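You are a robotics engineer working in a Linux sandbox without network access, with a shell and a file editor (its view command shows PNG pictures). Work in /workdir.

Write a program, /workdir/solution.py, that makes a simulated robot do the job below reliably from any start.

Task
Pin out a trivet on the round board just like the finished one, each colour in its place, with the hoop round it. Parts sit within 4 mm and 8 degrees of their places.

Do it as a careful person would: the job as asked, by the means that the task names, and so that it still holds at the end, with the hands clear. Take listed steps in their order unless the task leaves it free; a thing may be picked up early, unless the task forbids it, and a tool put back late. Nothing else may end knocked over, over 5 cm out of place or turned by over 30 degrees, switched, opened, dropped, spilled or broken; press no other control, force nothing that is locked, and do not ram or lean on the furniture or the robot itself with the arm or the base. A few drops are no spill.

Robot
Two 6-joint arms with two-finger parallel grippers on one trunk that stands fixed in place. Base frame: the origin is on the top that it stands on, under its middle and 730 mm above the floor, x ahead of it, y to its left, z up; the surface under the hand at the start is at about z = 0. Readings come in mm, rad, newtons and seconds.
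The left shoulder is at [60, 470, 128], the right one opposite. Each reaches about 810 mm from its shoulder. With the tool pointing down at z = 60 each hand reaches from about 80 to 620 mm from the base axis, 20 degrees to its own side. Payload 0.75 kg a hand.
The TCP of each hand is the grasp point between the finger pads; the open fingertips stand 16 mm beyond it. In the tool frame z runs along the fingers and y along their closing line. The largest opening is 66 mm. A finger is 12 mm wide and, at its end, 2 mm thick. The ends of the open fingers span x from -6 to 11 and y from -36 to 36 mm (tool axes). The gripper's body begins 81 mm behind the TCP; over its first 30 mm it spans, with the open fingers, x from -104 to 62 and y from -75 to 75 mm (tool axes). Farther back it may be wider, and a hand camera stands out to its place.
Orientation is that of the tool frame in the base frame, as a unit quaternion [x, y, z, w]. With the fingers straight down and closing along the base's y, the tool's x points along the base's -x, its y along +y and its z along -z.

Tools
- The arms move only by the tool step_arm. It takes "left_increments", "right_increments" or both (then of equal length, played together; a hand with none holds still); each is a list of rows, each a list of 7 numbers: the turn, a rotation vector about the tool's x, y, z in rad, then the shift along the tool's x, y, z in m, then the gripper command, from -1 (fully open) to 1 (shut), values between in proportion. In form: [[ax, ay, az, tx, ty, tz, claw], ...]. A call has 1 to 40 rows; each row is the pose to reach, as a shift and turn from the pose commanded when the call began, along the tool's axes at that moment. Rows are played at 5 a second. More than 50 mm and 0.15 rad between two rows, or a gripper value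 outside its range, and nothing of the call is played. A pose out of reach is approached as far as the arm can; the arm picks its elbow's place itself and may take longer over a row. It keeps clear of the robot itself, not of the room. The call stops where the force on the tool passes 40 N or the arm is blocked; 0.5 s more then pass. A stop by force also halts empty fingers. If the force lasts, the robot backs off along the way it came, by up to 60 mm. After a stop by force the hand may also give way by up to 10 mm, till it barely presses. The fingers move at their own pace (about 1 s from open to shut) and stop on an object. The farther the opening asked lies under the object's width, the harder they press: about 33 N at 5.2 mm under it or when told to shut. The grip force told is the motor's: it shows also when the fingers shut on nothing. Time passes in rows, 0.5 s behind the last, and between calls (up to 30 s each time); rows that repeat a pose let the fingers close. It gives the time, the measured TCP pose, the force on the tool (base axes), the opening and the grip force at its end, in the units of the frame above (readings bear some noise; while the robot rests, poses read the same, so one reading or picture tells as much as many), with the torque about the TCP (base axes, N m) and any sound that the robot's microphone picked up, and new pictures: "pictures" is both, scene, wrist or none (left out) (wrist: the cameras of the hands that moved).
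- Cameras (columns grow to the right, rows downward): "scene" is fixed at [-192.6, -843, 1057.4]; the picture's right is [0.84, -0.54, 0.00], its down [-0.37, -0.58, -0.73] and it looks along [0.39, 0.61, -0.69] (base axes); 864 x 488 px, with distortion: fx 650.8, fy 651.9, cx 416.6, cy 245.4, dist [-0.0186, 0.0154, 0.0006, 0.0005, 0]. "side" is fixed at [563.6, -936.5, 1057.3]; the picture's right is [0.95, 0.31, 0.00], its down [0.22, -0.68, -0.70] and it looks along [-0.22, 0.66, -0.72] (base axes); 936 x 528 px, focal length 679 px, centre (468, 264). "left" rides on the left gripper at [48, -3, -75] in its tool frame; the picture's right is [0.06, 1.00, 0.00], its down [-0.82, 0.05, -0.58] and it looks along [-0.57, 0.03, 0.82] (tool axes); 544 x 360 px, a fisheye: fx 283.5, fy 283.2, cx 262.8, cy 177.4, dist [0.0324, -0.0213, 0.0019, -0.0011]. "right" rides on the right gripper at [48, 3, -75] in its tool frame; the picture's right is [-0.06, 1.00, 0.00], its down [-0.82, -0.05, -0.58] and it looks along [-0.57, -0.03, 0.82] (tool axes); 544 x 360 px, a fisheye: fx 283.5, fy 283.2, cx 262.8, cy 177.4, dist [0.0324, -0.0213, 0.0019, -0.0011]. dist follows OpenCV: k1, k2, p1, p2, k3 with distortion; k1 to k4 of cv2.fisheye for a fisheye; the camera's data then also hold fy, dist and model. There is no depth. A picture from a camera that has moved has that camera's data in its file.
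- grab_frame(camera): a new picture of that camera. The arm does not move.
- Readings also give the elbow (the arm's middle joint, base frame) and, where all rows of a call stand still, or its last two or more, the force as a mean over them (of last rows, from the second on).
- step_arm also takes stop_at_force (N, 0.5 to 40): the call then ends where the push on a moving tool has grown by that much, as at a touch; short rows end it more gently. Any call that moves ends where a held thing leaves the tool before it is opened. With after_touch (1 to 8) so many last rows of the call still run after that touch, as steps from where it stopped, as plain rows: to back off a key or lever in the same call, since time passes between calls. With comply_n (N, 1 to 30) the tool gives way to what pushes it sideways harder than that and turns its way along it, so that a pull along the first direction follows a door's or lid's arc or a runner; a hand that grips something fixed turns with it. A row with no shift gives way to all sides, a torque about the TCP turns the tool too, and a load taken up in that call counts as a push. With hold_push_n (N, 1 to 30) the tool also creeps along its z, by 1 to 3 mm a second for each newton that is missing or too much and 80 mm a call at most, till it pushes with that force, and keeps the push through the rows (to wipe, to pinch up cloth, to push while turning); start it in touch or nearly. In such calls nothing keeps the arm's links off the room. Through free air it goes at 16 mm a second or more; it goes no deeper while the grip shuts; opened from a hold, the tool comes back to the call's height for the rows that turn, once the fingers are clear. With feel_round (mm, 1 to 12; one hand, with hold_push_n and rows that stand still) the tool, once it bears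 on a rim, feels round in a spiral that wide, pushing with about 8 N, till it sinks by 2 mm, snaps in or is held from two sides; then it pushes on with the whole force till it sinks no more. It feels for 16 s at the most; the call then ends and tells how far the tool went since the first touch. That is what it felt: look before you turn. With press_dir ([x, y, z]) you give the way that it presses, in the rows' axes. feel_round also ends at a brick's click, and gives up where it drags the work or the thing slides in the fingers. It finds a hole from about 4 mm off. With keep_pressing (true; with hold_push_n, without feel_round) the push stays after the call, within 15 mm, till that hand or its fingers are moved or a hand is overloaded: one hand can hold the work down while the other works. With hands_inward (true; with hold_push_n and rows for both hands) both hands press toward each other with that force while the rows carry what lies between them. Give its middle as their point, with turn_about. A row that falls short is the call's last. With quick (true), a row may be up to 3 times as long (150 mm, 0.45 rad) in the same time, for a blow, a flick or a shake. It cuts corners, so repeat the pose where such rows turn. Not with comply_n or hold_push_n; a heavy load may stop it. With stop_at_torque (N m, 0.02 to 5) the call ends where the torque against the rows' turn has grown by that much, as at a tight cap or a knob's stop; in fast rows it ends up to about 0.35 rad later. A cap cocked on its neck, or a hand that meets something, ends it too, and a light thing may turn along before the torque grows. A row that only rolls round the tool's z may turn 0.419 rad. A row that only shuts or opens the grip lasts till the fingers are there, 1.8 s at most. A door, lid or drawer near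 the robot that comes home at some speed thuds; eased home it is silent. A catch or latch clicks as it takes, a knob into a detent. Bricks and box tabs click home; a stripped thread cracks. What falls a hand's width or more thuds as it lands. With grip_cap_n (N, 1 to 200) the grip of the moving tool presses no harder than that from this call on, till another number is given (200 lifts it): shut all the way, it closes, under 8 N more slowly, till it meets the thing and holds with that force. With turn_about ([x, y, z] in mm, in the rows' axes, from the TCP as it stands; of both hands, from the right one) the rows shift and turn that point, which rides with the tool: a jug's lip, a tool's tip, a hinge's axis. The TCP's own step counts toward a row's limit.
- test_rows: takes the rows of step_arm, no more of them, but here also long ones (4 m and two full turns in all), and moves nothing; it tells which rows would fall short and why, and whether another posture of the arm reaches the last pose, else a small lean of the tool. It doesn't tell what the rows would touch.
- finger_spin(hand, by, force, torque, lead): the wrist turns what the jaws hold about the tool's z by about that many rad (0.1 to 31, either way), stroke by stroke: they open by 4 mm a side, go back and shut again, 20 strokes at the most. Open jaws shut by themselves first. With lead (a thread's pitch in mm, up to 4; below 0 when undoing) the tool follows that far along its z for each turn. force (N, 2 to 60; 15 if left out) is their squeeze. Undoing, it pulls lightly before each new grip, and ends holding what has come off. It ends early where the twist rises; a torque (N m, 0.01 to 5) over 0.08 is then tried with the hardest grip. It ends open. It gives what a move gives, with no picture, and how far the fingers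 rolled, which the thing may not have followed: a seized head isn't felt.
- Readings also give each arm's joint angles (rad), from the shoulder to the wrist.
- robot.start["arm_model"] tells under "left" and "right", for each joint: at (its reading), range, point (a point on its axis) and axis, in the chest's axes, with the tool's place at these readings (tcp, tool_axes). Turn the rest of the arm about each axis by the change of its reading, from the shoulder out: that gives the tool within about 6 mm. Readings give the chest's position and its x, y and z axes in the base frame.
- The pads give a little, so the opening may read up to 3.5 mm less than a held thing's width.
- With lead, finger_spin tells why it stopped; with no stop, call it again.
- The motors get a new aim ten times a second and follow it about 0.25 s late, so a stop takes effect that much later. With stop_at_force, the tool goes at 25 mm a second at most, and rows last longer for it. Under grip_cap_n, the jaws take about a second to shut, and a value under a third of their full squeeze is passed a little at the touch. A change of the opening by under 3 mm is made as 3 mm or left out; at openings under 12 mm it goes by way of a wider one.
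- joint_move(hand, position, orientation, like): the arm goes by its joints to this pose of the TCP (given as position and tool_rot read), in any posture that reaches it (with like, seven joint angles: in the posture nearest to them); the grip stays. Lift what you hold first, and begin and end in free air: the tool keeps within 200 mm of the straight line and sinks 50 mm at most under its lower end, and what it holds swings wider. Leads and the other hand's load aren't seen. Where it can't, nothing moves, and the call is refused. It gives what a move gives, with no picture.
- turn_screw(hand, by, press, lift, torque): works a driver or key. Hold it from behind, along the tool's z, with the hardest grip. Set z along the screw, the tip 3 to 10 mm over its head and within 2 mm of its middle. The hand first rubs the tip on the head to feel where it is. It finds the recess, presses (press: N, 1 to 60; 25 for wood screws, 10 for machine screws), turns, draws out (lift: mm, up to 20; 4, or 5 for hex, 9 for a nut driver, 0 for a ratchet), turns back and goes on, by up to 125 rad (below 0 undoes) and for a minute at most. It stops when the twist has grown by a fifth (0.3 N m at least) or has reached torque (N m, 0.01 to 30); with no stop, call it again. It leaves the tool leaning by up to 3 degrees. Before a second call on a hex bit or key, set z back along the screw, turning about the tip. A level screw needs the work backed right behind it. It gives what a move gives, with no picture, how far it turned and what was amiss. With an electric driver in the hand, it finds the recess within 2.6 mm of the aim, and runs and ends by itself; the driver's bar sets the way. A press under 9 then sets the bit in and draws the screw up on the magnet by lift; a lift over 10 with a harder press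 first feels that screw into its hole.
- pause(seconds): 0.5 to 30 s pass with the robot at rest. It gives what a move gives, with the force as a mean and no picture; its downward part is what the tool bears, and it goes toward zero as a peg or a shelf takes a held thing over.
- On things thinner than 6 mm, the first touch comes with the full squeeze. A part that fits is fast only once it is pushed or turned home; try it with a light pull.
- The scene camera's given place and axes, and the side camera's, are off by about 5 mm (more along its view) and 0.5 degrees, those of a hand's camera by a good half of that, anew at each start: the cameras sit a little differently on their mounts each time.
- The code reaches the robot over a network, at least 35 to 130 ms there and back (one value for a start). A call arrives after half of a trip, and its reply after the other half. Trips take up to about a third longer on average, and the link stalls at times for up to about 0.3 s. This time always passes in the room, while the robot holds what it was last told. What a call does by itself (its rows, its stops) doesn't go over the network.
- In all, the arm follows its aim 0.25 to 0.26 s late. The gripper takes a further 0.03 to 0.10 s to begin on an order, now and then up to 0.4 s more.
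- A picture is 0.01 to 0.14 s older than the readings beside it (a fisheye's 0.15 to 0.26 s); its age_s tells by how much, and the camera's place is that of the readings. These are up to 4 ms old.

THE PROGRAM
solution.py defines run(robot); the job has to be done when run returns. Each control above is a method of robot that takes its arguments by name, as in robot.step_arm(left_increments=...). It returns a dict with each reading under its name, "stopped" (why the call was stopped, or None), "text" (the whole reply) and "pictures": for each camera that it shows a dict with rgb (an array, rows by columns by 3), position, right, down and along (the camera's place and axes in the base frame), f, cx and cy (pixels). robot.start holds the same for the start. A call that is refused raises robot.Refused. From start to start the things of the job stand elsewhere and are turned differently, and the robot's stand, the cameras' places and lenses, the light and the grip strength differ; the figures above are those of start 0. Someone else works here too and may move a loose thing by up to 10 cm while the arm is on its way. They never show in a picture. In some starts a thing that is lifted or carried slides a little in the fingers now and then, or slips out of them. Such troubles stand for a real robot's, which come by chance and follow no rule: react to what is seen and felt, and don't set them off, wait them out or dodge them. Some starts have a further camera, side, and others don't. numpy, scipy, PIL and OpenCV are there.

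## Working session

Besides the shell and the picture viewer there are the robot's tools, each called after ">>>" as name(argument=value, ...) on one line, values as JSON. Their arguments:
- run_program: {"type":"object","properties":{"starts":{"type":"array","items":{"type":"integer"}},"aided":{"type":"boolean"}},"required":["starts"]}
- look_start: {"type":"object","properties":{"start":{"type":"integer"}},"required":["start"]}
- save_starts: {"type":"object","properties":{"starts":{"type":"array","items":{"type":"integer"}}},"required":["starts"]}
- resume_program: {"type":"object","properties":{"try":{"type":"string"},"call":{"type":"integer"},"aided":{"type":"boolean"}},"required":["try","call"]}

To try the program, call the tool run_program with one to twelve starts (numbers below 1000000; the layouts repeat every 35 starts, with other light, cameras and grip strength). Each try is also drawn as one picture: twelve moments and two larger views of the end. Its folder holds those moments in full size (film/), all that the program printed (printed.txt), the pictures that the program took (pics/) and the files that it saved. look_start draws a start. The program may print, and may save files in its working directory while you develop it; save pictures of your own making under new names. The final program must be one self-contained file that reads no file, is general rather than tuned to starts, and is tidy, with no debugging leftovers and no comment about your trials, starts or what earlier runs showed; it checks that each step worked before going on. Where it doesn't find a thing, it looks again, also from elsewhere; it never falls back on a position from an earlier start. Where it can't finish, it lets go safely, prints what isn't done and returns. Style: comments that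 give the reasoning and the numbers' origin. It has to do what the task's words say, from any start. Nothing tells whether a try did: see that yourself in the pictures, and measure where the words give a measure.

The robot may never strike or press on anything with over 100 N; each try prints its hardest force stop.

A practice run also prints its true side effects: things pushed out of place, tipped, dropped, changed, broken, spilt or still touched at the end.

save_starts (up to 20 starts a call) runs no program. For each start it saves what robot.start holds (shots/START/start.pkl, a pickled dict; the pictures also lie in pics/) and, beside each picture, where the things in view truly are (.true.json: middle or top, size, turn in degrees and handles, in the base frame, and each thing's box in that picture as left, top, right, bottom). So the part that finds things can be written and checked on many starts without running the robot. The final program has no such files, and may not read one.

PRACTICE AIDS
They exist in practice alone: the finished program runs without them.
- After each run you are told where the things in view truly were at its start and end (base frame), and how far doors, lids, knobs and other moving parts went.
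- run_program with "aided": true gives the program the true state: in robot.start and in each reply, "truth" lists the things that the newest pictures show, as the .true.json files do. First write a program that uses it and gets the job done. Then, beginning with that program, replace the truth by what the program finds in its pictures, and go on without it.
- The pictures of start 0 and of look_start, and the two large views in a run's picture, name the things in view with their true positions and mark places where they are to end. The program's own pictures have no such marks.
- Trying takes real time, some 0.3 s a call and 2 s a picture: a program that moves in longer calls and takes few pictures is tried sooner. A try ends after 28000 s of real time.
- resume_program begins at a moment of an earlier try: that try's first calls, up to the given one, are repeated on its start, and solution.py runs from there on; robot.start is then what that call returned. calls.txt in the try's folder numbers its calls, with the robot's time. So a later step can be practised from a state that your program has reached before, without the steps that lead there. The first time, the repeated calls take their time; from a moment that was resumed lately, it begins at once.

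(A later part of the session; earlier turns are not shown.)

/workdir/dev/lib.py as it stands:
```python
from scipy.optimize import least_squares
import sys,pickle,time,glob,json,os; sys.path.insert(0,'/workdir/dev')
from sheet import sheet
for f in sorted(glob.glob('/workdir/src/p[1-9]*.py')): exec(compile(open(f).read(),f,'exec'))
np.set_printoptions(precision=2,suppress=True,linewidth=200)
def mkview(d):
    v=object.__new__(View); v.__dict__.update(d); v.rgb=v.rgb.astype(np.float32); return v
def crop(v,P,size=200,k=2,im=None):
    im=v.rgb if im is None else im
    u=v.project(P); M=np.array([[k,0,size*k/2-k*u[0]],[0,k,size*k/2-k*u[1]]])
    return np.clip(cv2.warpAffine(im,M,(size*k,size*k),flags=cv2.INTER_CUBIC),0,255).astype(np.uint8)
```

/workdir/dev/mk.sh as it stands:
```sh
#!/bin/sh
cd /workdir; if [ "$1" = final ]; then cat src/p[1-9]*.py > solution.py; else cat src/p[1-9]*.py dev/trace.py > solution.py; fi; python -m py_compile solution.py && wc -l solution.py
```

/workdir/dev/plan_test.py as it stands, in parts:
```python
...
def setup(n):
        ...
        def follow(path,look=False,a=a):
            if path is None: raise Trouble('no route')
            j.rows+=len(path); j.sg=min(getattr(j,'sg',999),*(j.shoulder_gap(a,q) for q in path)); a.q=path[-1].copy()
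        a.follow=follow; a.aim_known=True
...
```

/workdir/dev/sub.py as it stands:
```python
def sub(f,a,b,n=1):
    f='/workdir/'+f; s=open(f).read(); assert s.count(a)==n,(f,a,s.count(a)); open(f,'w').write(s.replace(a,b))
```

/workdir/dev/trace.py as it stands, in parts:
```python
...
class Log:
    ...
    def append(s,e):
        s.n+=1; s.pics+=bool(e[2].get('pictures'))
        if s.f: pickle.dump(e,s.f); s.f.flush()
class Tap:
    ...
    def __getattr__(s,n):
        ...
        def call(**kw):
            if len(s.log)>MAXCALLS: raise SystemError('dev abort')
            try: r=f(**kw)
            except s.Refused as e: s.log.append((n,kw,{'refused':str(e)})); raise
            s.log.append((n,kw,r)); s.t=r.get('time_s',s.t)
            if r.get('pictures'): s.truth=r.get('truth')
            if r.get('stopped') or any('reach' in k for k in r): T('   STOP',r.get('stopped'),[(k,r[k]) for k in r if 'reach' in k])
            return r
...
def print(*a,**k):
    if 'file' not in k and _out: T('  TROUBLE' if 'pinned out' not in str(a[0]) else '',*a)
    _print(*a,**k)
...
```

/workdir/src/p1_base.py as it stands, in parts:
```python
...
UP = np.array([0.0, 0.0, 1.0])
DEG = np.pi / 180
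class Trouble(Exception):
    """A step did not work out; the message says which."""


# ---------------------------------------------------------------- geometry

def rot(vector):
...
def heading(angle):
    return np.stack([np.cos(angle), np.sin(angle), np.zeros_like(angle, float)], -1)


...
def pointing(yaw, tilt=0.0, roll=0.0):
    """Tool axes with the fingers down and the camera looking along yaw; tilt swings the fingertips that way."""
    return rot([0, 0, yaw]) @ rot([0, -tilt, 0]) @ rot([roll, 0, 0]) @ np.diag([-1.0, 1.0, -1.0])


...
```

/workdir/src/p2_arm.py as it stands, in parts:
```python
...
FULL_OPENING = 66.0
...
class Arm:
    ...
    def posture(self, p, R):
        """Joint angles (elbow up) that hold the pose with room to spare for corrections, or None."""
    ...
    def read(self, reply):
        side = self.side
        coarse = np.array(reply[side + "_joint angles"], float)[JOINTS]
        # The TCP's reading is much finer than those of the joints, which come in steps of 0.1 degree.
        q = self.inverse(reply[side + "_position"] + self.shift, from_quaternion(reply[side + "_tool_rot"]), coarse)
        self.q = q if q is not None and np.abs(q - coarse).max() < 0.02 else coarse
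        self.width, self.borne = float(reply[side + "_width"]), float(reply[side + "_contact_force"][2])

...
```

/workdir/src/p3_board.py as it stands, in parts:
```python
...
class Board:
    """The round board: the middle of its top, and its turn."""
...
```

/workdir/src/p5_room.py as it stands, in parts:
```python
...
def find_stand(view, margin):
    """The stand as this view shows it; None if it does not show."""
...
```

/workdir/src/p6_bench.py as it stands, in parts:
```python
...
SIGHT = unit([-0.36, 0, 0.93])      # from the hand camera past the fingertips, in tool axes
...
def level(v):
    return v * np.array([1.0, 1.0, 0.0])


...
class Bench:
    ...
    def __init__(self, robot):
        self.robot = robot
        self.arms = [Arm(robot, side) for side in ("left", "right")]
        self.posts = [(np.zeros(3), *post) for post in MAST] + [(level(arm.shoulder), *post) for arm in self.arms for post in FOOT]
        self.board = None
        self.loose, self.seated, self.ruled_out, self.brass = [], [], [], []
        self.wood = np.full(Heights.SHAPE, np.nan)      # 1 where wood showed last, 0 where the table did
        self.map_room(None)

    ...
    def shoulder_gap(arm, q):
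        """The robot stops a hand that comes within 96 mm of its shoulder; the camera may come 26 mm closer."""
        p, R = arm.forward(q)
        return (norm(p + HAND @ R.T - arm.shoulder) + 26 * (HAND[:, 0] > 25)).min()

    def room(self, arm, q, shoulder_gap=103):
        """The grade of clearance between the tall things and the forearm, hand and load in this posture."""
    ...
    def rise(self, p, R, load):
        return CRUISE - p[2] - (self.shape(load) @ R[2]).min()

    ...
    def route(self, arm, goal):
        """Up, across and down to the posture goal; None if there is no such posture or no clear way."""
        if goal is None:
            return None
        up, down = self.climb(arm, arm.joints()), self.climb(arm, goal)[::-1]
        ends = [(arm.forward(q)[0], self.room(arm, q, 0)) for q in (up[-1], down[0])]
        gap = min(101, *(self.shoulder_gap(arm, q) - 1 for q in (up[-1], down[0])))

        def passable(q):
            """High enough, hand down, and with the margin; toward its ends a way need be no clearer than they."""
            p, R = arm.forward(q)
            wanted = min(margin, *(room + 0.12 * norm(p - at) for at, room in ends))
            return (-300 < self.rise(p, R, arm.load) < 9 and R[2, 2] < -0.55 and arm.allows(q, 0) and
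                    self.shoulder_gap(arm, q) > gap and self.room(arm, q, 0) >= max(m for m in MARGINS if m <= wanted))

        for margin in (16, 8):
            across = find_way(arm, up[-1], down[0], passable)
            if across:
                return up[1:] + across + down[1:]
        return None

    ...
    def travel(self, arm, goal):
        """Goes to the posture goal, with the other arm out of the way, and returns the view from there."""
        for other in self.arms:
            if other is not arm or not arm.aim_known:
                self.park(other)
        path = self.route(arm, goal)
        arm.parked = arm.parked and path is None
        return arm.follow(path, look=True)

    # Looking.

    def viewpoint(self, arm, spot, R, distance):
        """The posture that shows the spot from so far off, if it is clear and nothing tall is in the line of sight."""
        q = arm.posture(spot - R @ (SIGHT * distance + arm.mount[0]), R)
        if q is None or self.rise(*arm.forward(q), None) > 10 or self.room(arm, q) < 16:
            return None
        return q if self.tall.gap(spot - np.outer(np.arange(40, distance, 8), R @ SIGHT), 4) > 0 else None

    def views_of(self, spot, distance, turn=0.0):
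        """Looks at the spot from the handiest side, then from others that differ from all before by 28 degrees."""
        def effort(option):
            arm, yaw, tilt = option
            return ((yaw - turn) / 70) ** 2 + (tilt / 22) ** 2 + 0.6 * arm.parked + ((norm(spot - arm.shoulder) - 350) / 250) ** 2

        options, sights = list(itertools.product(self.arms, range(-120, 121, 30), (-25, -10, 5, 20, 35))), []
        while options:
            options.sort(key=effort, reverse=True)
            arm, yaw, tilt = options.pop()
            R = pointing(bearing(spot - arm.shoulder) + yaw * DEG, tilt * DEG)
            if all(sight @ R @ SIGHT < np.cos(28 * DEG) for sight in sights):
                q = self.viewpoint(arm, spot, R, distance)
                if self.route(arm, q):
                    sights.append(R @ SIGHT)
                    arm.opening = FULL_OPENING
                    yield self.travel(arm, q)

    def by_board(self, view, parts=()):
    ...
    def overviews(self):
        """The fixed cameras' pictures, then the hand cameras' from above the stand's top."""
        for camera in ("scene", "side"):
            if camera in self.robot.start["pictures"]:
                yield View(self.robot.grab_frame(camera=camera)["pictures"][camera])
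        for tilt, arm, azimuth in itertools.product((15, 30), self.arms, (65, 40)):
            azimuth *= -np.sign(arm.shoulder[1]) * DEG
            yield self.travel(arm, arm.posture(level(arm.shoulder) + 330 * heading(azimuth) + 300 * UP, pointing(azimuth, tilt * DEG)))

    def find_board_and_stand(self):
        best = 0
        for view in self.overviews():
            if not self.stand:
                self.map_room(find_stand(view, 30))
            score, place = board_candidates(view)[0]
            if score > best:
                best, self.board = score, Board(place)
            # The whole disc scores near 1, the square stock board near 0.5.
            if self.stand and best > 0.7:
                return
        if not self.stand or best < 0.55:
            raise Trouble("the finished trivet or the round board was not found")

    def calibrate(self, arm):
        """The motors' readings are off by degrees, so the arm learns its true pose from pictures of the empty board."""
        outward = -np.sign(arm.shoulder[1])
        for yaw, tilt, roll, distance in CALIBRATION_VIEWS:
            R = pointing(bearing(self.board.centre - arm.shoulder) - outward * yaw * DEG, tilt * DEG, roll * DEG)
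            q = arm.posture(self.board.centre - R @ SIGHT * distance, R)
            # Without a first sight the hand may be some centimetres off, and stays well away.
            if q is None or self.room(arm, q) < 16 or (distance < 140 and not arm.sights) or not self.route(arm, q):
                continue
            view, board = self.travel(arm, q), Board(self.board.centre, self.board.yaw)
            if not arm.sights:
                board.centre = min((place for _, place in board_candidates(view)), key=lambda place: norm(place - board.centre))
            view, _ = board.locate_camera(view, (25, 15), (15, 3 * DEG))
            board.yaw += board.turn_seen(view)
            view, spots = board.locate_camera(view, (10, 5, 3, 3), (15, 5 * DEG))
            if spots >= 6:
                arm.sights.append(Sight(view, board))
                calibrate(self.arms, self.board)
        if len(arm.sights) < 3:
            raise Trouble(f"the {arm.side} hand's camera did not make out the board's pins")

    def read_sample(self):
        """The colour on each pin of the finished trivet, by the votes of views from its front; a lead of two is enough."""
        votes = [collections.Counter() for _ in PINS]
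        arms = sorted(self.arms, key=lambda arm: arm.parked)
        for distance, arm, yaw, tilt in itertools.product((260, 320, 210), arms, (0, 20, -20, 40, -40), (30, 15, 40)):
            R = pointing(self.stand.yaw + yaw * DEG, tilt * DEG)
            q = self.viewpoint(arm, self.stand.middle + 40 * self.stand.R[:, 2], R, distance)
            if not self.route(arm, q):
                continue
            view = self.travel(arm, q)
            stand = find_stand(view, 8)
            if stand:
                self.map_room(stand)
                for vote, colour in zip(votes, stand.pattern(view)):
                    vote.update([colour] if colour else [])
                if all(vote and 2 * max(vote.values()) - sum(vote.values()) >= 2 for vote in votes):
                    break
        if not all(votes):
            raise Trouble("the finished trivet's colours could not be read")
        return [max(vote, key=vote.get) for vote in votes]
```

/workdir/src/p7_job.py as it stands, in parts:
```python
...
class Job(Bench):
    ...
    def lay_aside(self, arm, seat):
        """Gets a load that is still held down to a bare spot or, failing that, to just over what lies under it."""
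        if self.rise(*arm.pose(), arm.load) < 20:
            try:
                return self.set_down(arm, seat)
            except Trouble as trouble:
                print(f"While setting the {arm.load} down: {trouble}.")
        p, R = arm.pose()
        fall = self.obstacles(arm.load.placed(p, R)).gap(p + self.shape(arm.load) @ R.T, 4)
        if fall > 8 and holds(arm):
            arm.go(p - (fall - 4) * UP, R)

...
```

```bash
cd /workdir; cat > /tmp/e.py <<'E'
exec(open('/workdir/dev/sub.py').read())
f='src/p6_bench.py'
sub(f,'''        gap = min(101, *(self.shoulder_gap(arm, q) - 1 for q in (up[-1], down[0])))
''','''        gap = min(101, *(self.shoulder_gap(arm, q) - 1 for q in (up[-1], down[0])))
        ceiling = max(370, *(at[2] + 30 for at, _ in ends))
''')
sub(f,'return (-300 < self.rise(p, R, arm.load) < 9 and R[2, 2] < -0.55','return (self.rise(p, R, arm.load) < 9 and p[2] < ceiling and R[2, 2] < -0.55')
sub(f,'''    # Looking.

''','''    # Looking.

    def look_from(self, arm, q):
        """The view from the posture q; None if the arm does not get there. The third mishap in a row is passed on."""
        try:
            if self.route(arm, q):
                arm.opening = FULL_OPENING
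                view, self.mishaps = self.travel(arm, q), 0
                return view
        except Trouble as trouble:
            self.mishaps += 1
            if self.mishaps >= 3:
                raise
            print(f"Looking from elsewhere: {trouble}.")
        return None

''')
sub(f,'''        self.board = None
''','''        self.board, self.mishaps = None, 0
''')
sub(f,'''                q = self.viewpoint(arm, spot, R, distance)
                if self.route(arm, q):
                    sights.append(R @ SIGHT)
                    arm.opening = FULL_OPENING
                    yield self.travel(arm, q)
''','''                view = self.look_from(arm, self.viewpoint(arm, spot, R, distance))
                if view:
                    sights.append(R @ SIGHT)
                    yield view
''')
sub(f,'''            yield self.travel(arm, arm.posture(level(arm.shoulder) + 330 * heading(azimuth) + 300 * UP, pointing(azimuth, tilt * DEG)))
''','''            p = level(arm.shoulder) + 330 * heading(azimuth) + 300 * UP
            yield self.look_from(arm, arm.posture(p, pointing(azimuth, tilt * DEG)))
''')
sub(f,'for view in self.overviews():','for view in filter(None, self.overviews()):')
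sub(f,'''            if q is None or self.room(arm, q) < 16 or (distance < 140 and not arm.sights) or not self.route(arm, q):
                continue
            view, board = self.travel(arm, q), Board(self.board.centre, self.board.yaw)
''','''            safe = q is not None and self.room(arm, q) >= 16 and (distance >= 140 or arm.sights)
            view, board = safe and self.look_from(arm, q), Board(self.board.centre, self.board.yaw)
            if not view:
                continue
''')
sub(f,'''            q = self.viewpoint(arm, self.stand.middle + 40 * self.stand.R[:, 2], R, distance)
            if not self.route(arm, q):
                continue
            view = self.travel(arm, q)
            stand = find_stand(view, 8)
''','''            view = self.look_from(arm, self.viewpoint(arm, self.stand.middle + 40 * self.stand.R[:, 2], R, distance))
            stand = view and find_stand(view, 8)
''')
sub('src/p1_base.py','''    """A step did not work out; the message says which."""
''','''    """A step did not work out; the message says which."""


SETBACKS = (Trouble, ValueError, cv2.error)     # the last two come from a fit that a picture leaves without a solution
''')
f='src/p7_job.py'
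sub(f,'''            except Trouble as trouble:
                print(f"Trying again''','''            except SETBACKS as trouble:
                print(f"Trying again''')
sub(f,'''    except Trouble as trouble:
        print(f"Stopping: {trouble}.")''','''    except SETBACKS as trouble:
        print(f"Stopping: {trouble}.")''')
E
python /tmp/e.py; python dev/q6.py 2>&1 | tail -3 | cut -c1-200; dev/mk.sh; (timeout 500 python dev/plan_test.py $(seq 0 2 34) > /tmp/a.txt 2>&1 &); timeout 500 python dev/plan_test.py $(seq 1 2 34) > /tmp/b.txt 2>&1; sleep 20; cat /tmp/a.txt /tmp/b.txt | wc -l; cat /tmp/a.txt /tmp/b.txt | grep -E 'FAIL|>|Error|!|X/' | cut -c1-260
```

```text
no route left [0.5  0.43 0.44 0.   2.27 0.49] [418.5  276.19 370.32]
374 3
missed 0 of 691
2034 solution.py
8
```

```bash
cd /workdir; cat /tmp/a.txt /tmp/b.txt | cut -c1-220; pgrep -fa python | head; nproc; uptime
```

```text
0 280 [7, 6] 37 0 l6v0 l6v0 l6v0 l6v0 l6v0 l6v0 l6v0 l-0v0 l12v0 r-24/155v0 r-0v0 r-0v0 r-0v0 r-0v0 sg 103 rows 35624 108s 68/55:0.5 68/55:0.5 75/59:2.2 75/59:2.2 37/29:0.4 37/29:0.4 50/35:0.7 50/35:0.6 31/24:0.3 31/24:0
2 280 [7, 6] 40 0 l6v0 l6v0 l6v0 l6v0 l6v0 l6v0 l6v0 l-0v0 l-0v0 l-0v0 r-0v0 r-0v0 r-0v0 r-0v0 sg 103 rows 35552 104s 68/55:0.6 68/55:0.6 62/50:0.3 77/59:0.6 77/59:0.5 69/29:0.6 69/29:0.6 50/35:0.7 50/35:0.8 31/24:0.4 31
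4 280 [7, 6] 39 0 l6v0 l6v0 l6v0 l6v0 l6v0 l6v0 l6v0 l-0v0 l-0v0 r12v0e49 r-0v0 r-0v0 r-0v0 r-0v0 sg 102 rows 36340 110s 68/55:0.8 68/55:0.8 62/50:0.3 77/59:0.6 77/59:0.6 69/29:0.6 69/29:0.6 50/35:0.8 50/35:0.8 31/24:0.4
6 280 [7, 6] 37 0 l6v0 l6v0 l6v0 l6v0 l6v0 l6v0 l6v0 l6v0 l6v0 r12v0e49 l-18v0(3s) r-6v0 r-0v0 r-0v0 sg 101 rows 35265 110s 68/55:0.7 68/55:0.7 62/50:0.3 62/50:0.3 75/59:2.7 75/59:2.8 69/29:0.6 69/29:0.6 50/35:0.8 50/35:
1 280 [7, 6] 39 0 l6v0 l6v0 l6v0 l6v0 l6v0 l6v0 l6v0 l6v0 l12v0 r12v0e49 l-12/113v0(3s) r-6v0 r-24v0 r-0v0 sg 102 rows 33501 99s 68/55:0.5 68/55:0.5 77/59:0.5 77/59:0.5 37/29:0.5 37/29:0.4 38/35:0.5 38/35:0.5 31/24:0.3 3
3 280 [7, 6] 37 0 l6v0 l6v0 l6v0 l6v0 l6v0 l6v0 l6v0 l6v0 l-0v0 l-0v0 r-0v0 r-6v0 r-0v0 r-0v0 sg 104 rows 36322 102s 68/55:0.7 68/55:0.6 62/50:0.3 77/59:0.6 77/59:0.5 37/29:0.5 37/29:0.5 38/35:0.5 38/35:0.5 31/24:0.4 31/
5 280 [7, 6] 34 0 l6v0 l6v0 l6v0 l6v0 l6v0 l6v0 l6v0 r12v0 l-0v0 l-0v0 r-0v0 r-0v0 r-0v0 r-0v0 sg 104 rows 36004 107s 68/55:0.6 68/55:0.7 62/50:0.3 62/50:0.3 75/59:2.7 75/59:2.7 37/29:0.6 37/29:0.6 38/35:0.8 38/35:0.8 31
7 280 [7, 6] 39 0 l6v0 l6v0 l6v0 l6v0 l6v0 l6v0 l6v0 l6v0 l6v0 l6v0 r-0v0 r-0v0 r-0v0 r-0v0 sg 103 rows 35836 107s 68/55:0.6 68/55:0.6 62/50:0.3 62/50:0.3 77/59:0.5 77/59:0.5 69/29:0.6 69/29:0.6 38/35:0.6 38/35:0.6 47/37
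2
 09:09:52 up  8:46,  0 users,  load average: 1.32, 1.67, 1.52
```

```bash
cd /workdir; sed -i 's/a.q=path\[-1\].copy()$/a.q=path[-1].copy(); return True/' dev/plan_test.py; (timeout 500 python dev/plan_test.py $(seq 0 2 34) > /tmp/a.txt 2>&1 &); timeout 500 python dev/plan_test.py $(seq 1 2 34) > /tmp/b.txt 2>&1; sleep 20; cat /tmp/a.txt /tmp/b.txt | wc -l; cat /tmp/a.txt /tmp/b.txt | grep -E 'FAIL|>|Error|!|X/|v[012]' | cut -c1-260; sed -i "s/raise SystemError('dev abort')/raise SystemExit('dev abort')/" dev/trace.py; dev/mk.sh
```

```text
34
10 280 [7, 6] 33 15 l6 l6 l6 l6 l6 l6 l6 r6e44 l12 r-12!e41 r-0 r-0 r-18 r-0 sg 102 rows 2104 18s 
30 280 [7, 6] 46 14 l6 l6 l6 l6 l6 l6 l6 l-12(5s) l18(5s) r6e33 r-0 r-24 r-0 r-0! sg 103 rows 2156 24s 
17 330 [8, 6] 33 15 l6 l6 l6 l6 l6 l12 l12 r12e41 l-0 l-0 FAIL(no hand can get at the green bead [250.  -85.    9.5]) r-0 FAIL(no hand can get at the green bead [250.  -85.    9.5]) r-0 sg 121 rows 1908 13s 
23 280 [7, 6] 40 15 l6 l6 l6 l6 l6 l6 l6 r6e44 l6 r12e49 r-6 r-9>[179,-371>260,-120] r-0 r-0 r-0 sg 101 rows 2170 18s 
2034 solution.py
```

>>> run_program(starts=[743,780,787,791,795,799,800,803,807,811,814,819], aided=true)

```text
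start 743: the program ran to its end; ended at 20 s after 4 calls; force stops 0; side effects: none; picture: runs/019_start743/film.png
truly, at the start (base frame, mm): striped rosette middle [398.0, 344.0, 25.0], turned 90.0 degrees; cream rosette middle [222.0, 344.0, 25.0], turned 90.0 degrees; red rosette middle [222.0, 256.0, 25.0], turned 90.0 degrees; black rosette middle [310.0, 388.0, 25.0], turned 90.0 degrees; cream rosette middle [397.0, 256.0, 25.0], turned 86.0 degrees; red rosette middle [310.0, 300.0, 25.0], turned 90.0 degrees; black rosette middle [310.0, 212.0, 25.0], turned 90.0 degrees; green bead middle [26.0, -268.0, 8.0], turned 17.0 degrees; cream bead middle [426.0, 1.0, 8.0], turned 1.0 degrees; green bead middle [150.0, 64.0, 8.0], turned 146.0 degrees; cream bead middle [435.0, -361.0, 8.0], turned -95.0 degrees; green bead middle [222.0, -416.0, 8.0], turned 102.0 degrees; cream bead middle [302.0, -344.0, 8.0], turned 176.0 degrees; striped border hoop middle [413.0, -215.0, 8.0], turned 93.0 degrees; finished trivet middle [551.0, 91.0, 114.0], turned -89.0 degrees
truly, at the end (base frame, mm): striped rosette middle [398.0, 344.0, 25.0], turned 90.0 degrees; cream rosette middle [222.0, 344.0, 25.0], turned 90.0 degrees; red rosette middle [222.0, 256.0, 25.0], turned 90.0 degrees; black rosette middle [310.0, 388.0, 25.0], turned 90.0 degrees; cream rosette middle [397.0, 256.0, 25.0], turned 86.0 degrees; red rosette middle [310.0, 300.0, 25.0], turned 90.0 degrees; black rosette middle [310.0, 212.0, 25.0], turned 90.0 degrees; green bead middle [26.0, -268.0, 8.0], turned 17.0 degrees; cream bead middle [426.0, 1.0, 8.0], turned 1.0 degrees; green bead middle [150.0, 64.0, 8.0], turned 146.0 degrees; cream bead middle [435.0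, -361.0, 8.0], turned -95.0 degrees; green bead middle [222.0, -416.0, 8.0], turned 102.0 degrees; cream bead middle [302.0, -344.0, 8.0], turned 176.0 degrees; striped border hoop middle [413.0, -215.0, 8.0], turned 93.0 degrees
Stopping: the right arm was stopped: stopped in row 30 (right hand): the arm was blocked; the commanded pose is now the measured one.
While clearing away, the right arm was stopped: stopped in row 29 (right hand): the arm was blocked; the commanded pose is now the measured one.
Not done: no part has been placed.

start 780: the program ran to its end; ended at 964 s after 373 calls; force stops 0; side effects: none; picture: runs/019_start780/film.png
truly, at the start (base frame, mm): striped rosette middle [398.0, 344.0, 25.0], turned 90.0 degrees; cream rosette middle [222.0, 344.0, 25.0], turned 90.0 degrees; red rosette middle [222.0, 256.0, 25.0], turned 90.0 degrees; black rosette middle [310.0, 388.0, 25.0], turned 90.0 degrees; cream rosette middle [398.0, 256.0, 25.0], turned 90.0 degrees; red rosette middle [310.0, 300.0, 25.0], turned 90.0 degrees; black rosette middle [310.0, 212.0, 25.0], turned 90.0 degrees; green bead middle [42.0, -168.0, 8.0], turned -174.0 degrees; cream bead middle [112.0, -137.0, 8.0], turned 103.0 degrees; green bead middle [139.0, -362.0, 8.0], turned 60.0 degrees; cream bead middle [392.0, -362.0, 8.0], turned -62.0 degrees; green bead middle [194.0, -123.0, 18.0], turned 174.0 degrees; cream bead middle [128.0, -318.0, 8.0], turned -66.0 degrees; striped border hoop middle [339.0, -175.0, 8.0], turned 87.0 degrees; finished trivet middle [585.0, 33.0, 114.0], turned -80.0 degrees
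truly, at the end (base frame, mm): striped rosette middle [280.0, 40.0, 21.0], turned 51.0 degrees; cream rosette middle [280.0, -17.0, 21.0], turned 77.0 degrees; red rosette middle [230.0, 68.0, 21.0], turned 79.0 degrees; black rosette middle [230.0, 12.0, 21.0], turned 33.0 degrees; cream rosette middle [281.0, 97.0, 21.0], turned 79.0 degrees; red rosette middle [329.0, 12.0, 21.0], turned 52.0 degrees; black rosette middle [330.0, 69.0, 21.0], turned 80.0 degrees; green bead middle [205.0, 40.0, 26.0], turned -159.0 degrees; cream bead middle [355.0, 41.0, 26.0], turned 80.0 degrees; green bead middle [318.0, -25.0, 26.0], turned 143.0 degrees; cream bead middle [242.0, -25.0, 26.0], turned -28.0 degrees; green bead middle [318.0, 105.0, 26.0], turned -141.0 degrees; cream bead middle [242.0, 105.0, 26.0], turned 141.0 degrees; striped border hoop middle [279.0, 38.0, 26.0], turned 147.0 degrees; black lantern band middle [165.0, -715.0, 15.0], turned -90.0 degrees; narrow openwork band middle [340.0, -720.0, 15.0], turned -90.0 degrees
Trying again for the cream bead: the cream bead is no longer where it was.
The trivet is pinned out, with the hoop round it.

start 787: the program ran to its end; ended at 920 s after 362 calls; force stops 0; side effects: none; picture: runs/019_start787/film.png
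truly, at the start (base frame, mm): striped rosette middle [448.0, 344.0, 25.0], turned 90.0 degrees; cream rosette middle [272.0, 344.0, 25.0], turned 90.0 degrees; red rosette middle [272.0, 256.0, 25.0], turned 90.0 degrees; black rosette middle [360.0, 388.0, 25.0], turned 90.0 degrees; cream rosette middle [448.0, 256.0, 25.0], turned 90.0 degrees; red rosette middle [360.0, 300.0, 25.0], turned 90.0 degrees; black rosette middle [360.0, 212.0, 25.0], turned 90.0 degrees; green bead middle [265.0, -409.0, 8.0], turned -139.0 degrees; cream bead middle [172.0, -279.0, 8.0], turned 83.0 degrees; green bead middle [171.0, 31.0, 8.0], turned 100.0 degrees; cream bead middle [377.0, -76.0, 8.0], turned -82.0 degrees; green bead middle [250.0, -85.0, 10.0], turned -131.0 degrees; cream bead middle [206.0, -12.0, 8.0], turned 83.0 degrees; striped border hoop middle [454.0, -324.0, 8.0], turned -111.0 degrees; finished trivet middle [572.0, -17.0, 114.0], turned -107.0 degrees
truly, at the end (base frame, mm): striped rosette middle [330.0, 40.0, 21.0], turned 54.0 degrees; cream rosette middle [330.0, -17.0, 21.0], turned 60.0 degrees; red rosette middle [280.0, 69.0, 21.0], turned 65.0 degrees; black rosette middle [280.0, 12.0, 21.0], turned 50.0 degrees; cream rosette middle [330.0, 98.0, 21.0], turned 70.0 degrees; red rosette middle [379.0, 11.0, 21.0], turned 43.0 degrees; black rosette middle [379.0, 69.0, 21.0], turned 77.0 degrees; green bead middle [367.0, -25.0, 26.0], turned -110.0 degrees; cream bead middle [292.0, -25.0, 26.0], turned 85.0 degrees; green bead middle [368.0, 105.0, 26.0], turned 132.0 degrees; cream bead middle [406.0, 40.0, 26.0], turned -145.0 degrees; green bead middle [255.0, 40.0, 26.0], turned -47.0 degrees; cream bead middle [293.0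, 106.0, 26.0], turned 120.0 degrees; striped border hoop middle [330.0, 40.0, 26.0], turned -32.0 degrees; black lantern band middle [215.0, -715.0, 15.0], turned -90.0 degrees; narrow openwork band middle [390.0, -720.0, 15.0], turned -90.0 degrees
The trivet is pinned out, with the hoop round it.

start 791: the program ran to its end; ended at 817 s after 339 calls; force stops 0; side effects: none; picture: runs/019_start791/film.png
truly, at the start (base frame, mm): striped rosette middle [398.0, 344.0, 25.0], turned 90.0 degrees; cream rosette middle [222.0, 344.0, 25.0], turned 90.0 degrees; red rosette middle [222.0, 256.0, 25.0], turned 90.0 degrees; black rosette middle [310.0, 388.0, 25.0], turned 90.0 degrees; cream rosette middle [398.0, 256.0, 25.0], turned 90.0 degrees; red rosette middle [310.0, 300.0, 25.0], turned 90.0 degrees; black rosette middle [310.0, 212.0, 25.0], turned 90.0 degrees; green bead middle [423.0, 114.0, 8.0], turned -61.0 degrees; cream bead middle [133.0, 17.0, 8.0], turned -73.0 degrees; green bead middle [117.0, -100.0, 8.0], turned 165.0 degrees; cream bead middle [205.0, -153.0, 18.0], turned 61.0 degrees; green bead middle [33.0, -124.0, 8.0], turned -94.0 degrees; cream bead middle [263.0, -124.0, 8.0], turned -12.0 degrees; striped border hoop middle [397.0, -293.0, 8.0], turned 88.0 degrees; narrow openwork band middle [340.0, -720.0, 15.0], turned -90.0 degrees; black lantern band middle [165.0, -715.0, 15.0], turned -90.0 degrees
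truly, at the end (base frame, mm): striped rosette middle [280.0, 39.0, 21.0], turned 50.0 degrees; cream rosette middle [280.0, -17.0, 21.0], turned 77.0 degrees; red rosette middle [231.0, 68.0, 21.0], turned 59.0 degrees; black rosette middle [230.0, 11.0, 21.0], turned 42.0 degrees; cream rosette middle [280.0, 98.0, 21.0], turned 68.0 degrees; red rosette middle [329.0, 11.0, 21.0], turned 49.0 degrees; black rosette middle [330.0, 69.0, 21.0], turned 84.0 degrees; green bead middle [317.0, 105.0, 26.0], turned -86.0 degrees; cream bead middle [242.0, 105.0, 26.0], turned -97.0 degrees; green bead middle [204.0, 40.0, 26.0], turned 155.0 degrees; cream bead middle [243.0, -25.0, 26.0], turned 41.0 degrees; green bead middle [318.0, -25.0, 26.0], turned -175.0 degrees; cream bead middle [356.0, 40.0, 26.0], turned 8.0 degrees; striped border hoop middle [281.0, 39.0, 26.0], turned 158.0 degrees; narrow openwork band middle [340.0, -720.0, 15.0], turned -90.0 degrees; black lantern band middle [165.0, -715.0, 15.0], turned -90.0 degrees
The trivet is pinned out, with the hoop round it.

start 795: the program ran to its end; ended at 1039 s after 389 calls; force stops 0; side effects: none; picture: runs/019_start795/film.png
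truly, at the start (base frame, mm): striped rosette middle [348.0, 344.0, 25.0], turned 90.0 degrees; cream rosette middle [172.0, 344.0, 25.0], turned 90.0 degrees; red rosette middle [172.0, 256.0, 25.0], turned 90.0 degrees; black rosette middle [260.0, 388.0, 25.0], turned 90.0 degrees; cream rosette middle [348.0, 256.0, 25.0], turned 90.0 degrees; red rosette middle [260.0, 300.0, 25.0], turned 90.0 degrees; black rosette middle [260.0, 212.0, 25.0], turned 90.0 degrees; green bead middle [129.0, -46.0, 8.0], turned -44.0 degrees; cream bead middle [-35.0, -329.0, 8.0], turned -37.0 degrees; green bead middle [93.0, 46.0, 8.0], turned -58.0 degrees; cream bead middle [-19.0, -215.0, 8.0], turned 74.0 degrees; green bead middle [79.0, -37.0, 8.0], turned 109.0 degrees; cream bead middle [53.0, -205.0, 8.0], turned -125.0 degrees; striped border hoop middle [332.0, -306.0, 8.0], turned 36.0 degrees; narrow openwork band middle [290.0, -720.0, 15.0], turned -90.0 degrees; black lantern band middle [115.0, -715.0, 15.0], turned -90.0 degrees
truly, at the end (base frame, mm): striped rosette middle [231.0, 40.0, 21.0], turned 44.0 degrees; cream rosette middle [230.0, -18.0, 21.0], turned 85.0 degrees; red rosette middle [181.0, 68.0, 21.0], turned 82.0 degrees; black rosette middle [181.0, 11.0, 21.0], turned 32.0 degrees; cream rosette middle [231.0, 97.0, 21.0], turned 83.0 degrees; red rosette middle [280.0, 11.0, 21.0], turned 56.0 degrees; black rosette middle [280.0, 69.0, 21.0], turned 77.0 degrees; green bead middle [155.0, 40.0, 26.0], turned 14.0 degrees; cream bead middle [192.0, -25.0, 26.0], turned -89.0 degrees; green bead middle [267.0, 105.0, 26.0], turned -113.0 degrees; cream bead middle [192.0, 105.0, 26.0], turned 39.0 degrees; green bead middle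 [267.0, -26.0, 26.0], turned -154.0 degrees; cream bead middle [305.0, 40.0, 26.0], turned -135.0 degrees; striped border hoop middle [230.0, 39.0, 26.0], turned 72.0 degrees; narrow openwork band middle [290.0, -720.0, 15.0], turned -90.0 degrees; black lantern band middle [115.0, -715.0, 15.0], turned -90.0 degrees
Trying again for the green bead: the green bead is no longer where it was.
The trivet is pinned out, with the hoop round it.

start 799: the program ran to its end; ended at 866 s after 355 calls; force stops 0; side effects: none; picture: runs/019_start799/film.png
truly, at the start (base frame, mm): striped rosette middle [398.0, 344.0, 25.0], turned 90.0 degrees; cream rosette middle [222.0, 344.0, 25.0], turned 90.0 degrees; red rosette middle [222.0, 256.0, 25.0], turned 90.0 degrees; black rosette middle [310.0, 388.0, 25.0], turned 90.0 degrees; cream rosette middle [398.0, 256.0, 25.0], turned 90.0 degrees; red rosette middle [310.0, 300.0, 25.0], turned 90.0 degrees; black rosette middle [310.0, 212.0, 25.0], turned 90.0 degrees; green bead middle [389.0, 84.0, 8.0], turned -123.0 degrees; cream bead middle [106.0, 114.0, 8.0], turned -21.0 degrees; green bead middle [101.0, -32.0, 8.0], turned 6.0 degrees; cream bead middle [170.0, 3.0, 8.0], turned 121.0 degrees; green bead middle [272.0, -309.0, 8.0], turned 160.0 degrees; cream bead middle [105.0, -73.0, 8.0], turned 76.0 degrees; striped border hoop middle [501.0, -219.0, 8.0], turned -7.0 degrees; narrow openwork band middle [340.0, -720.0, 15.0], turned -90.0 degrees; black lantern band middle [165.0, -715.0, 15.0], turned -90.0 degrees
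truly, at the end (base frame, mm): striped rosette middle [280.0, 40.0, 21.0], turned 46.0 degrees; cream rosette middle [280.0, -18.0, 21.0], turned 80.0 degrees; red rosette middle [230.0, 68.0, 21.0], turned 74.0 degrees; black rosette middle [230.0, 11.0, 21.0], turned 37.0 degrees; cream rosette middle [280.0, 97.0, 21.0], turned 76.0 degrees; red rosette middle [330.0, 11.0, 21.0], turned 53.0 degrees; black rosette middle [330.0, 68.0, 21.0], turned 79.0 degrees; green bead middle [317.0, 105.0, 26.0], turned 134.0 degrees; cream bead middle [242.0, 105.0, 26.0], turned -7.0 degrees; green bead middle [204.0, 40.0, 26.0], turned -18.0 degrees; cream bead middle [355.0, 39.0, 26.0], turned 164.0 degrees; green bead middle [318.0, -25.0, 26.0], turned -174.0 degrees; cream bead middle [242.0, -25.0, 26.0], turned 121.0 degrees; striped border hoop middle [280.0, 40.0, 26.0], turned 56.0 degrees; narrow openwork band middle [340.0, -720.0, 15.0], turned -90.0 degrees; black lantern band middle [165.0, -715.0, 15.0], turned -90.0 degrees
The trivet is pinned out, with the hoop round it.

start 800: the program ran to its end; ended at 930 s after 345 calls; force stops 0; side effects: none; picture: runs/019_start800/film.png
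truly, at the start (base frame, mm): striped rosette middle [398.0, 344.0, 25.0], turned 90.0 degrees; cream rosette middle [222.0, 344.0, 25.0], turned 90.0 degrees; red rosette middle [222.0, 256.0, 25.0], turned 91.0 degrees; black rosette middle [311.0, 388.0, 25.0], turned 90.0 degrees; cream rosette middle [398.0, 256.0, 25.0], turned 90.0 degrees; red rosette middle [310.0, 300.0, 25.0], turned 90.0 degrees; black rosette middle [310.0, 212.0, 25.0], turned 90.0 degrees; green bead middle [277.0, -136.0, 8.0], turned -68.0 degrees; cream bead middle [96.0, 41.0, 8.0], turned 71.0 degrees; green bead middle [307.0, -368.0, 8.0], turned 49.0 degrees; cream bead middle [130.0, -361.0, 8.0], turned 74.0 degrees; green bead middle [351.0, -76.0, 8.0], turned 67.0 degrees; cream bead middle [116.0, -267.0, 8.0], turned -5.0 degrees; striped border hoop middle [457.0, -305.0, 8.0], turned 164.0 degrees; finished trivet middle [495.0, 4.0, 114.0], turned -82.0 degrees
truly, at the end (base frame, mm): striped rosette middle [280.0, 40.0, 21.0], turned 50.0 degrees; cream rosette middle [280.0, -17.0, 21.0], turned 108.0 degrees; red rosette middle [231.0, 68.0, 21.0], turned 71.0 degrees; black rosette middle [230.0, 11.0, 21.0], turned 43.0 degrees; cream rosette middle [280.0, 97.0, 21.0], turned 76.0 degrees; red rosette middle [330.0, 12.0, 21.0], turned 62.0 degrees; black rosette middle [329.0, 69.0, 21.0], turned 107.0 degrees; green bead middle [205.0, 40.0, 26.0], turned -53.0 degrees; cream bead middle [355.0, 40.0, 26.0], turned -94.0 degrees; green bead middle [317.0, -26.0, 26.0], turned 30.0 degrees; cream bead middle [242.0, -26.0, 26.0], turned 155.0 degrees; green bead middle [318.0, 105.0, 26.0], turned 49.0 degrees; cream bead middle [242.0, 105.0, 26.0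], turned -76.0 degrees; striped border hoop middle [281.0, 38.0, 26.0], turned -144.0 degrees; black lantern band middle [165.0, -715.0, 15.0], turned -90.0 degrees; narrow openwork band middle [340.0, -720.0, 15.0], turned -90.0 degrees
The trivet is pinned out, with the hoop round it.

start 803: the program ran to its end; ended at 961 s after 350 calls; force stops 0; side effects: none; picture: runs/019_start803/film.png
truly, at the start (base frame, mm): striped rosette middle [448.0, 344.0, 25.0], turned 90.0 degrees; cream rosette middle [272.0, 344.0, 25.0], turned 90.0 degrees; red rosette middle [272.0, 256.0, 25.0], turned 90.0 degrees; black rosette middle [360.0, 388.0, 25.0], turned 90.0 degrees; cream rosette middle [448.0, 256.0, 25.0], turned 90.0 degrees; red rosette middle [360.0, 300.0, 25.0], turned 90.0 degrees; black rosette middle [360.0, 212.0, 25.0], turned 90.0 degrees; green bead middle [199.0, -346.0, 8.0], turned -132.0 degrees; cream bead middle [361.0, -348.0, 8.0], turned -129.0 degrees; green bead middle [441.0, -60.0, 8.0], turned 9.0 degrees; cream bead middle [184.0, -105.0, 8.0], turned -133.0 degrees; green bead middle [258.0, -177.0, 18.0], turned 7.0 degrees; cream bead middle [97.0, -190.0, 8.0], turned -29.0 degrees; striped border hoop middle [539.0, -267.0, 8.0], turned -34.0 degrees; finished trivet middle [634.0, 30.0, 114.0], turned -83.0 degrees
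truly, at the end (base frame, mm): striped rosette middle [330.0, 39.0, 21.0], turned 55.0 degrees; cream rosette middle [330.0, -17.0, 21.0], turned 73.0 degrees; red rosette middle [280.0, 69.0, 21.0], turned 61.0 degrees; black rosette middle [281.0, 11.0, 21.0], turned 36.0 degrees; cream rosette middle [330.0, 97.0, 21.0], turned 69.0 degrees; red rosette middle [380.0, 11.0, 21.0], turned 36.0 degrees; black rosette middle [379.0, 69.0, 21.0], turned 79.0 degrees; green bead middle [367.0, -25.0, 26.0], turned -69.0 degrees; cream bead middle [292.0, -25.0, 26.0], turned -85.0 degrees; green bead middle [368.0, 105.0, 26.0], turned -48.0 degrees; cream bead middle [405.0, 40.0, 26.0], turned -109.0 degrees; green bead middle [255.0, 40.0, 26.0], turned -33.0 degrees; cream bead middle [293.0, 106.0, 26.0], turned -11.0 degrees; striped border hoop middle [331.0, 41.0, 26.0], turned -28.0 degrees; black lantern band middle [215.0, -715.0, 15.0], turned -90.0 degrees; narrow openwork band middle [390.0, -720.0, 15.0], turned -90.0 degrees
Trying again for the cream bead: the cream bead is no longer where it was.
The trivet is pinned out, with the hoop round it.

start 807: the program ran to its end; ended at 845 s after 337 calls; force stops 0; side effects: none; picture: runs/019_start807/film.png
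truly, at the start (base frame, mm): striped rosette middle [398.0, 344.0, 25.0], turned 90.0 degrees; cream rosette middle [222.0, 343.0, 25.0], turned 84.0 degrees; red rosette middle [222.0, 256.0, 25.0], turned 90.0 degrees; black rosette middle [311.0, 389.0, 25.0], turned 86.0 degrees; cream rosette middle [398.0, 256.0, 25.0], turned 90.0 degrees; red rosette middle [310.0, 300.0, 25.0], turned 90.0 degrees; black rosette middle [310.0, 212.0, 25.0], turned 90.0 degrees; green bead middle [236.0, -279.0, 8.0], turned -95.0 degrees; cream bead middle [160.0, 80.0, 8.0], turned -54.0 degrees; green bead middle [167.0, 138.0, 8.0], turned -72.0 degrees; cream bead middle [105.0, -49.0, 8.0], turned 170.0 degrees; green bead middle [287.0, -397.0, 8.0], turned -121.0 degrees; cream bead middle [376.0, -336.0, 8.0], turned -67.0 degrees; striped border hoop middle [357.0, -210.0, 8.0], turned 88.0 degrees; finished trivet middle [509.0, 25.0, 114.0], turned -92.0 degrees
truly, at the end (base frame, mm): striped rosette middle [280.0, 40.0, 21.0], turned 51.0 degrees; cream rosette middle [280.0, -17.0, 21.0], turned 67.0 degrees; red rosette middle [230.0, 69.0, 21.0], turned 71.0 degrees; black rosette middle [230.0, 11.0, 21.0], turned 32.0 degrees; cream rosette middle [280.0, 98.0, 21.0], turned 64.0 degrees; red rosette middle [330.0, 12.0, 21.0], turned 60.0 degrees; black rosette middle [329.0, 69.0, 21.0], turned 76.0 degrees; green bead middle [204.0, 40.0, 26.0], turned -16.0 degrees; cream bead middle [355.0, 40.0, 26.0], turned -75.0 degrees; green bead middle [317.0, 106.0, 26.0], turned -55.0 degrees; cream bead middle [242.0, 105.0, 26.0], turned 173.0 degrees; green bead middle [318.0, -25.0, 26.0], turned -25.0 degrees; cream bead middle [242.0, -26.0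, 26.0], turned -23.0 degrees; striped border hoop middle [279.0, 40.0, 26.0], turned 137.0 degrees; black lantern band middle [165.0, -715.0, 15.0], turned -90.0 degrees; narrow openwork band middle [340.0, -720.0, 15.0], turned -90.0 degrees
The trivet is pinned out, with the hoop round it.

start 811: the program ran to its end; ended at 977 s after 368 calls; force stops 0; side effects: none; picture: runs/019_start811/film.png
truly, at the start (base frame, mm): striped rosette middle [398.0, 344.0, 25.0], turned 90.0 degrees; cream rosette middle [222.0, 344.0, 25.0], turned 90.0 degrees; red rosette middle [222.0, 255.0, 25.0], turned 77.0 degrees; black rosette middle [310.0, 388.0, 25.0], turned 90.0 degrees; cream rosette middle [398.0, 256.0, 25.0], turned 90.0 degrees; red rosette middle [310.0, 300.0, 25.0], turned 90.0 degrees; black rosette middle [310.0, 212.0, 25.0], turned 90.0 degrees; green bead middle [68.0, -75.0, 8.0], turned 59.0 degrees; cream bead middle [275.0, -174.0, 8.0], turned 138.0 degrees; green bead middle [189.0, -257.0, 18.0], turned 129.0 degrees; cream bead middle [399.0, 13.0, 8.0], turned 161.0 degrees; green bead middle [152.0, -107.0, 8.0], turned -164.0 degrees; cream bead middle [135.0, -312.0, 8.0], turned -78.0 degrees; striped border hoop middle [447.0, -266.0, 8.0], turned -141.0 degrees; finished trivet middle [575.0, 105.0, 114.0], turned -82.0 degrees
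truly, at the end (base frame, mm): striped rosette middle [280.0, 40.0, 21.0], turned 50.0 degrees; cream rosette middle [280.0, -17.0, 21.0], turned 84.0 degrees; red rosette middle [231.0, 69.0, 21.0], turned 63.0 degrees; black rosette middle [230.0, 11.0, 21.0], turned 35.0 degrees; cream rosette middle [280.0, 97.0, 21.0], turned 87.0 degrees; red rosette middle [330.0, 12.0, 21.0], turned 49.0 degrees; black rosette middle [330.0, 69.0, 21.0], turned -126.0 degrees; green bead middle [205.0, 40.0, 26.0], turned -10.0 degrees; cream bead middle [242.0, 106.0, 26.0], turned 160.0 degrees; green bead middle [317.0, -25.0, 26.0], turned 167.0 degrees; cream bead middle [356.0, 40.0, 26.0], turned 120.0 degrees; green bead middle [318.0, 105.0, 26.0], turned -146.0 degrees; cream bead middle [242.0, -26.0, 26.0], turned -78.0 degrees; striped border hoop middle [280.0, 38.0, 26.0], turned -73.0 degrees; narrow openwork band middle [340.0, -720.0, 15.0], turned -90.0 degrees; black lantern band middle [165.0, -715.0, 15.0], turned -90.0 degrees
The trivet is pinned out, with the hoop round it.

start 814: the program ran to its end; ended at 876 s after 343 calls; force stops 0; side effects: none; picture: runs/019_start814/film.png
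truly, at the start (base frame, mm): striped rosette middle [348.0, 344.0, 25.0], turned 90.0 degrees; cream rosette middle [172.0, 344.0, 25.0], turned 90.0 degrees; red rosette middle [172.0, 256.0, 25.0], turned 90.0 degrees; black rosette middle [260.0, 388.0, 25.0], turned 90.0 degrees; cream rosette middle [348.0, 256.0, 25.0], turned 90.0 degrees; red rosette middle [260.0, 300.0, 25.0], turned 88.0 degrees; black rosette middle [260.0, 212.0, 25.0], turned 90.0 degrees; green bead middle [345.0, 74.0, 8.0], turned -31.0 degrees; cream bead middle [110.0, 84.0, 8.0], turned 62.0 degrees; green bead middle [96.0, -213.0, 8.0], turned 135.0 degrees; cream bead middle [9.0, -307.0, 8.0], turned 149.0 degrees; green bead middle [112.0, 38.0, 8.0], turned 138.0 degrees; cream bead middle [435.0, -320.0, 8.0], turned -48.0 degrees; striped border hoop middle [291.0, -227.0, 8.0], turned 92.0 degrees; finished trivet middle [515.0, 2.0, 114.0], turned -90.0 degrees
truly, at the end (base frame, mm): striped rosette middle [230.0, 40.0, 21.0], turned 41.0 degrees; cream rosette middle [230.0, -17.0, 21.0], turned 84.0 degrees; red rosette middle [181.0, 69.0, 21.0], turned 83.0 degrees; black rosette middle [181.0, 11.0, 21.0], turned 37.0 degrees; cream rosette middle [230.0, 97.0, 21.0], turned 88.0 degrees; red rosette middle [279.0, 12.0, 21.0], turned 60.0 degrees; black rosette middle [280.0, 68.0, 21.0], turned 87.0 degrees; green bead middle [268.0, 106.0, 26.0], turned -179.0 degrees; cream bead middle [305.0, 40.0, 26.0], turned 30.0 degrees; green bead middle [268.0, -25.0, 26.0], turned 112.0 degrees; cream bead middle [192.0, 105.0, 26.0], turned -4.0 degrees; green bead middle [155.0, 41.0, 26.0], turned 72.0 degrees; cream bead middle [192.0, -25.0, 26.0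], turned -11.0 degrees; striped border hoop middle [230.0, 40.0, 26.0], turned 111.0 degrees; narrow openwork band middle [290.0, -720.0, 15.0], turned -90.0 degrees; black lantern band middle [115.0, -715.0, 15.0], turned -90.0 degrees
The trivet is pinned out, with the hoop round it.

start 819: the program ran to its end; ended at 938 s after 354 calls; force stops 0; side effects: none; picture: runs/019_start819/film.png
truly, at the start (base frame, mm): striped rosette middle [398.0, 344.0, 25.0], turned 90.0 degrees; cream rosette middle [222.0, 344.0, 25.0], turned 90.0 degrees; red rosette middle [222.0, 256.0, 25.0], turned 90.0 degrees; black rosette middle [310.0, 388.0, 25.0], turned 90.0 degrees; cream rosette middle [398.0, 256.0, 25.0], turned 90.0 degrees; red rosette middle [310.0, 300.0, 25.0], turned 90.0 degrees; black rosette middle [310.0, 212.0, 25.0], turned 90.0 degrees; green bead middle [160.0, -290.0, 8.0], turned -96.0 degrees; cream bead middle [126.0, 89.0, 8.0], turned 45.0 degrees; green bead middle [468.0, 28.0, 8.0], turned -172.0 degrees; cream bead middle [91.0, -60.0, 8.0], turned -83.0 degrees; green bead middle [265.0, -186.0, 8.0], turned -135.0 degrees; cream bead middle [208.0, -52.0, 8.0], turned -60.0 degrees; striped border hoop middle [439.0, -203.0, 8.0], turned -171.0 degrees; finished trivet middle [553.0, 178.0, 114.0], turned -91.0 degrees; narrow openwork band middle [340.0, -720.0, 15.0], turned -90.0 degrees
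truly, at the end (base frame, mm): striped rosette middle [280.0, 40.0, 21.0], turned 50.0 degrees; cream rosette middle [280.0, -18.0, 21.0], turned 80.0 degrees; red rosette middle [230.0, 69.0, 21.0], turned 68.0 degrees; black rosette middle [231.0, 11.0, 21.0], turned 44.0 degrees; cream rosette middle [280.0, 97.0, 21.0], turned 67.0 degrees; red rosette middle [329.0, 12.0, 21.0], turned 52.0 degrees; black rosette middle [329.0, 69.0, 21.0], turned 79.0 degrees; green bead middle [318.0, -26.0, 26.0], turned -103.0 degrees; cream bead middle [242.0, 105.0, 26.0], turned 92.0 degrees; green bead middle [318.0, 105.0, 26.0], turned -175.0 degrees; cream bead middle [243.0, -26.0, 26.0], turned 20.0 degrees; green bead middle [205.0, 40.0, 26.0], turned -123.0 degrees; cream bead middle [355.0, 40.0, 26.0], turned -59.0 degrees; striped border hoop middle [279.0, 39.0, 26.0], turned -94.0 degrees; black lantern band middle [165.0, -715.0, 15.0], turned -90.0 degrees; narrow openwork band middle [340.0, -720.0, 15.0], turned -90.0 degrees
Trying again for the cream bead: the cream bead is no longer where it was.
The trivet is pinned out, with the hoop round it.
```

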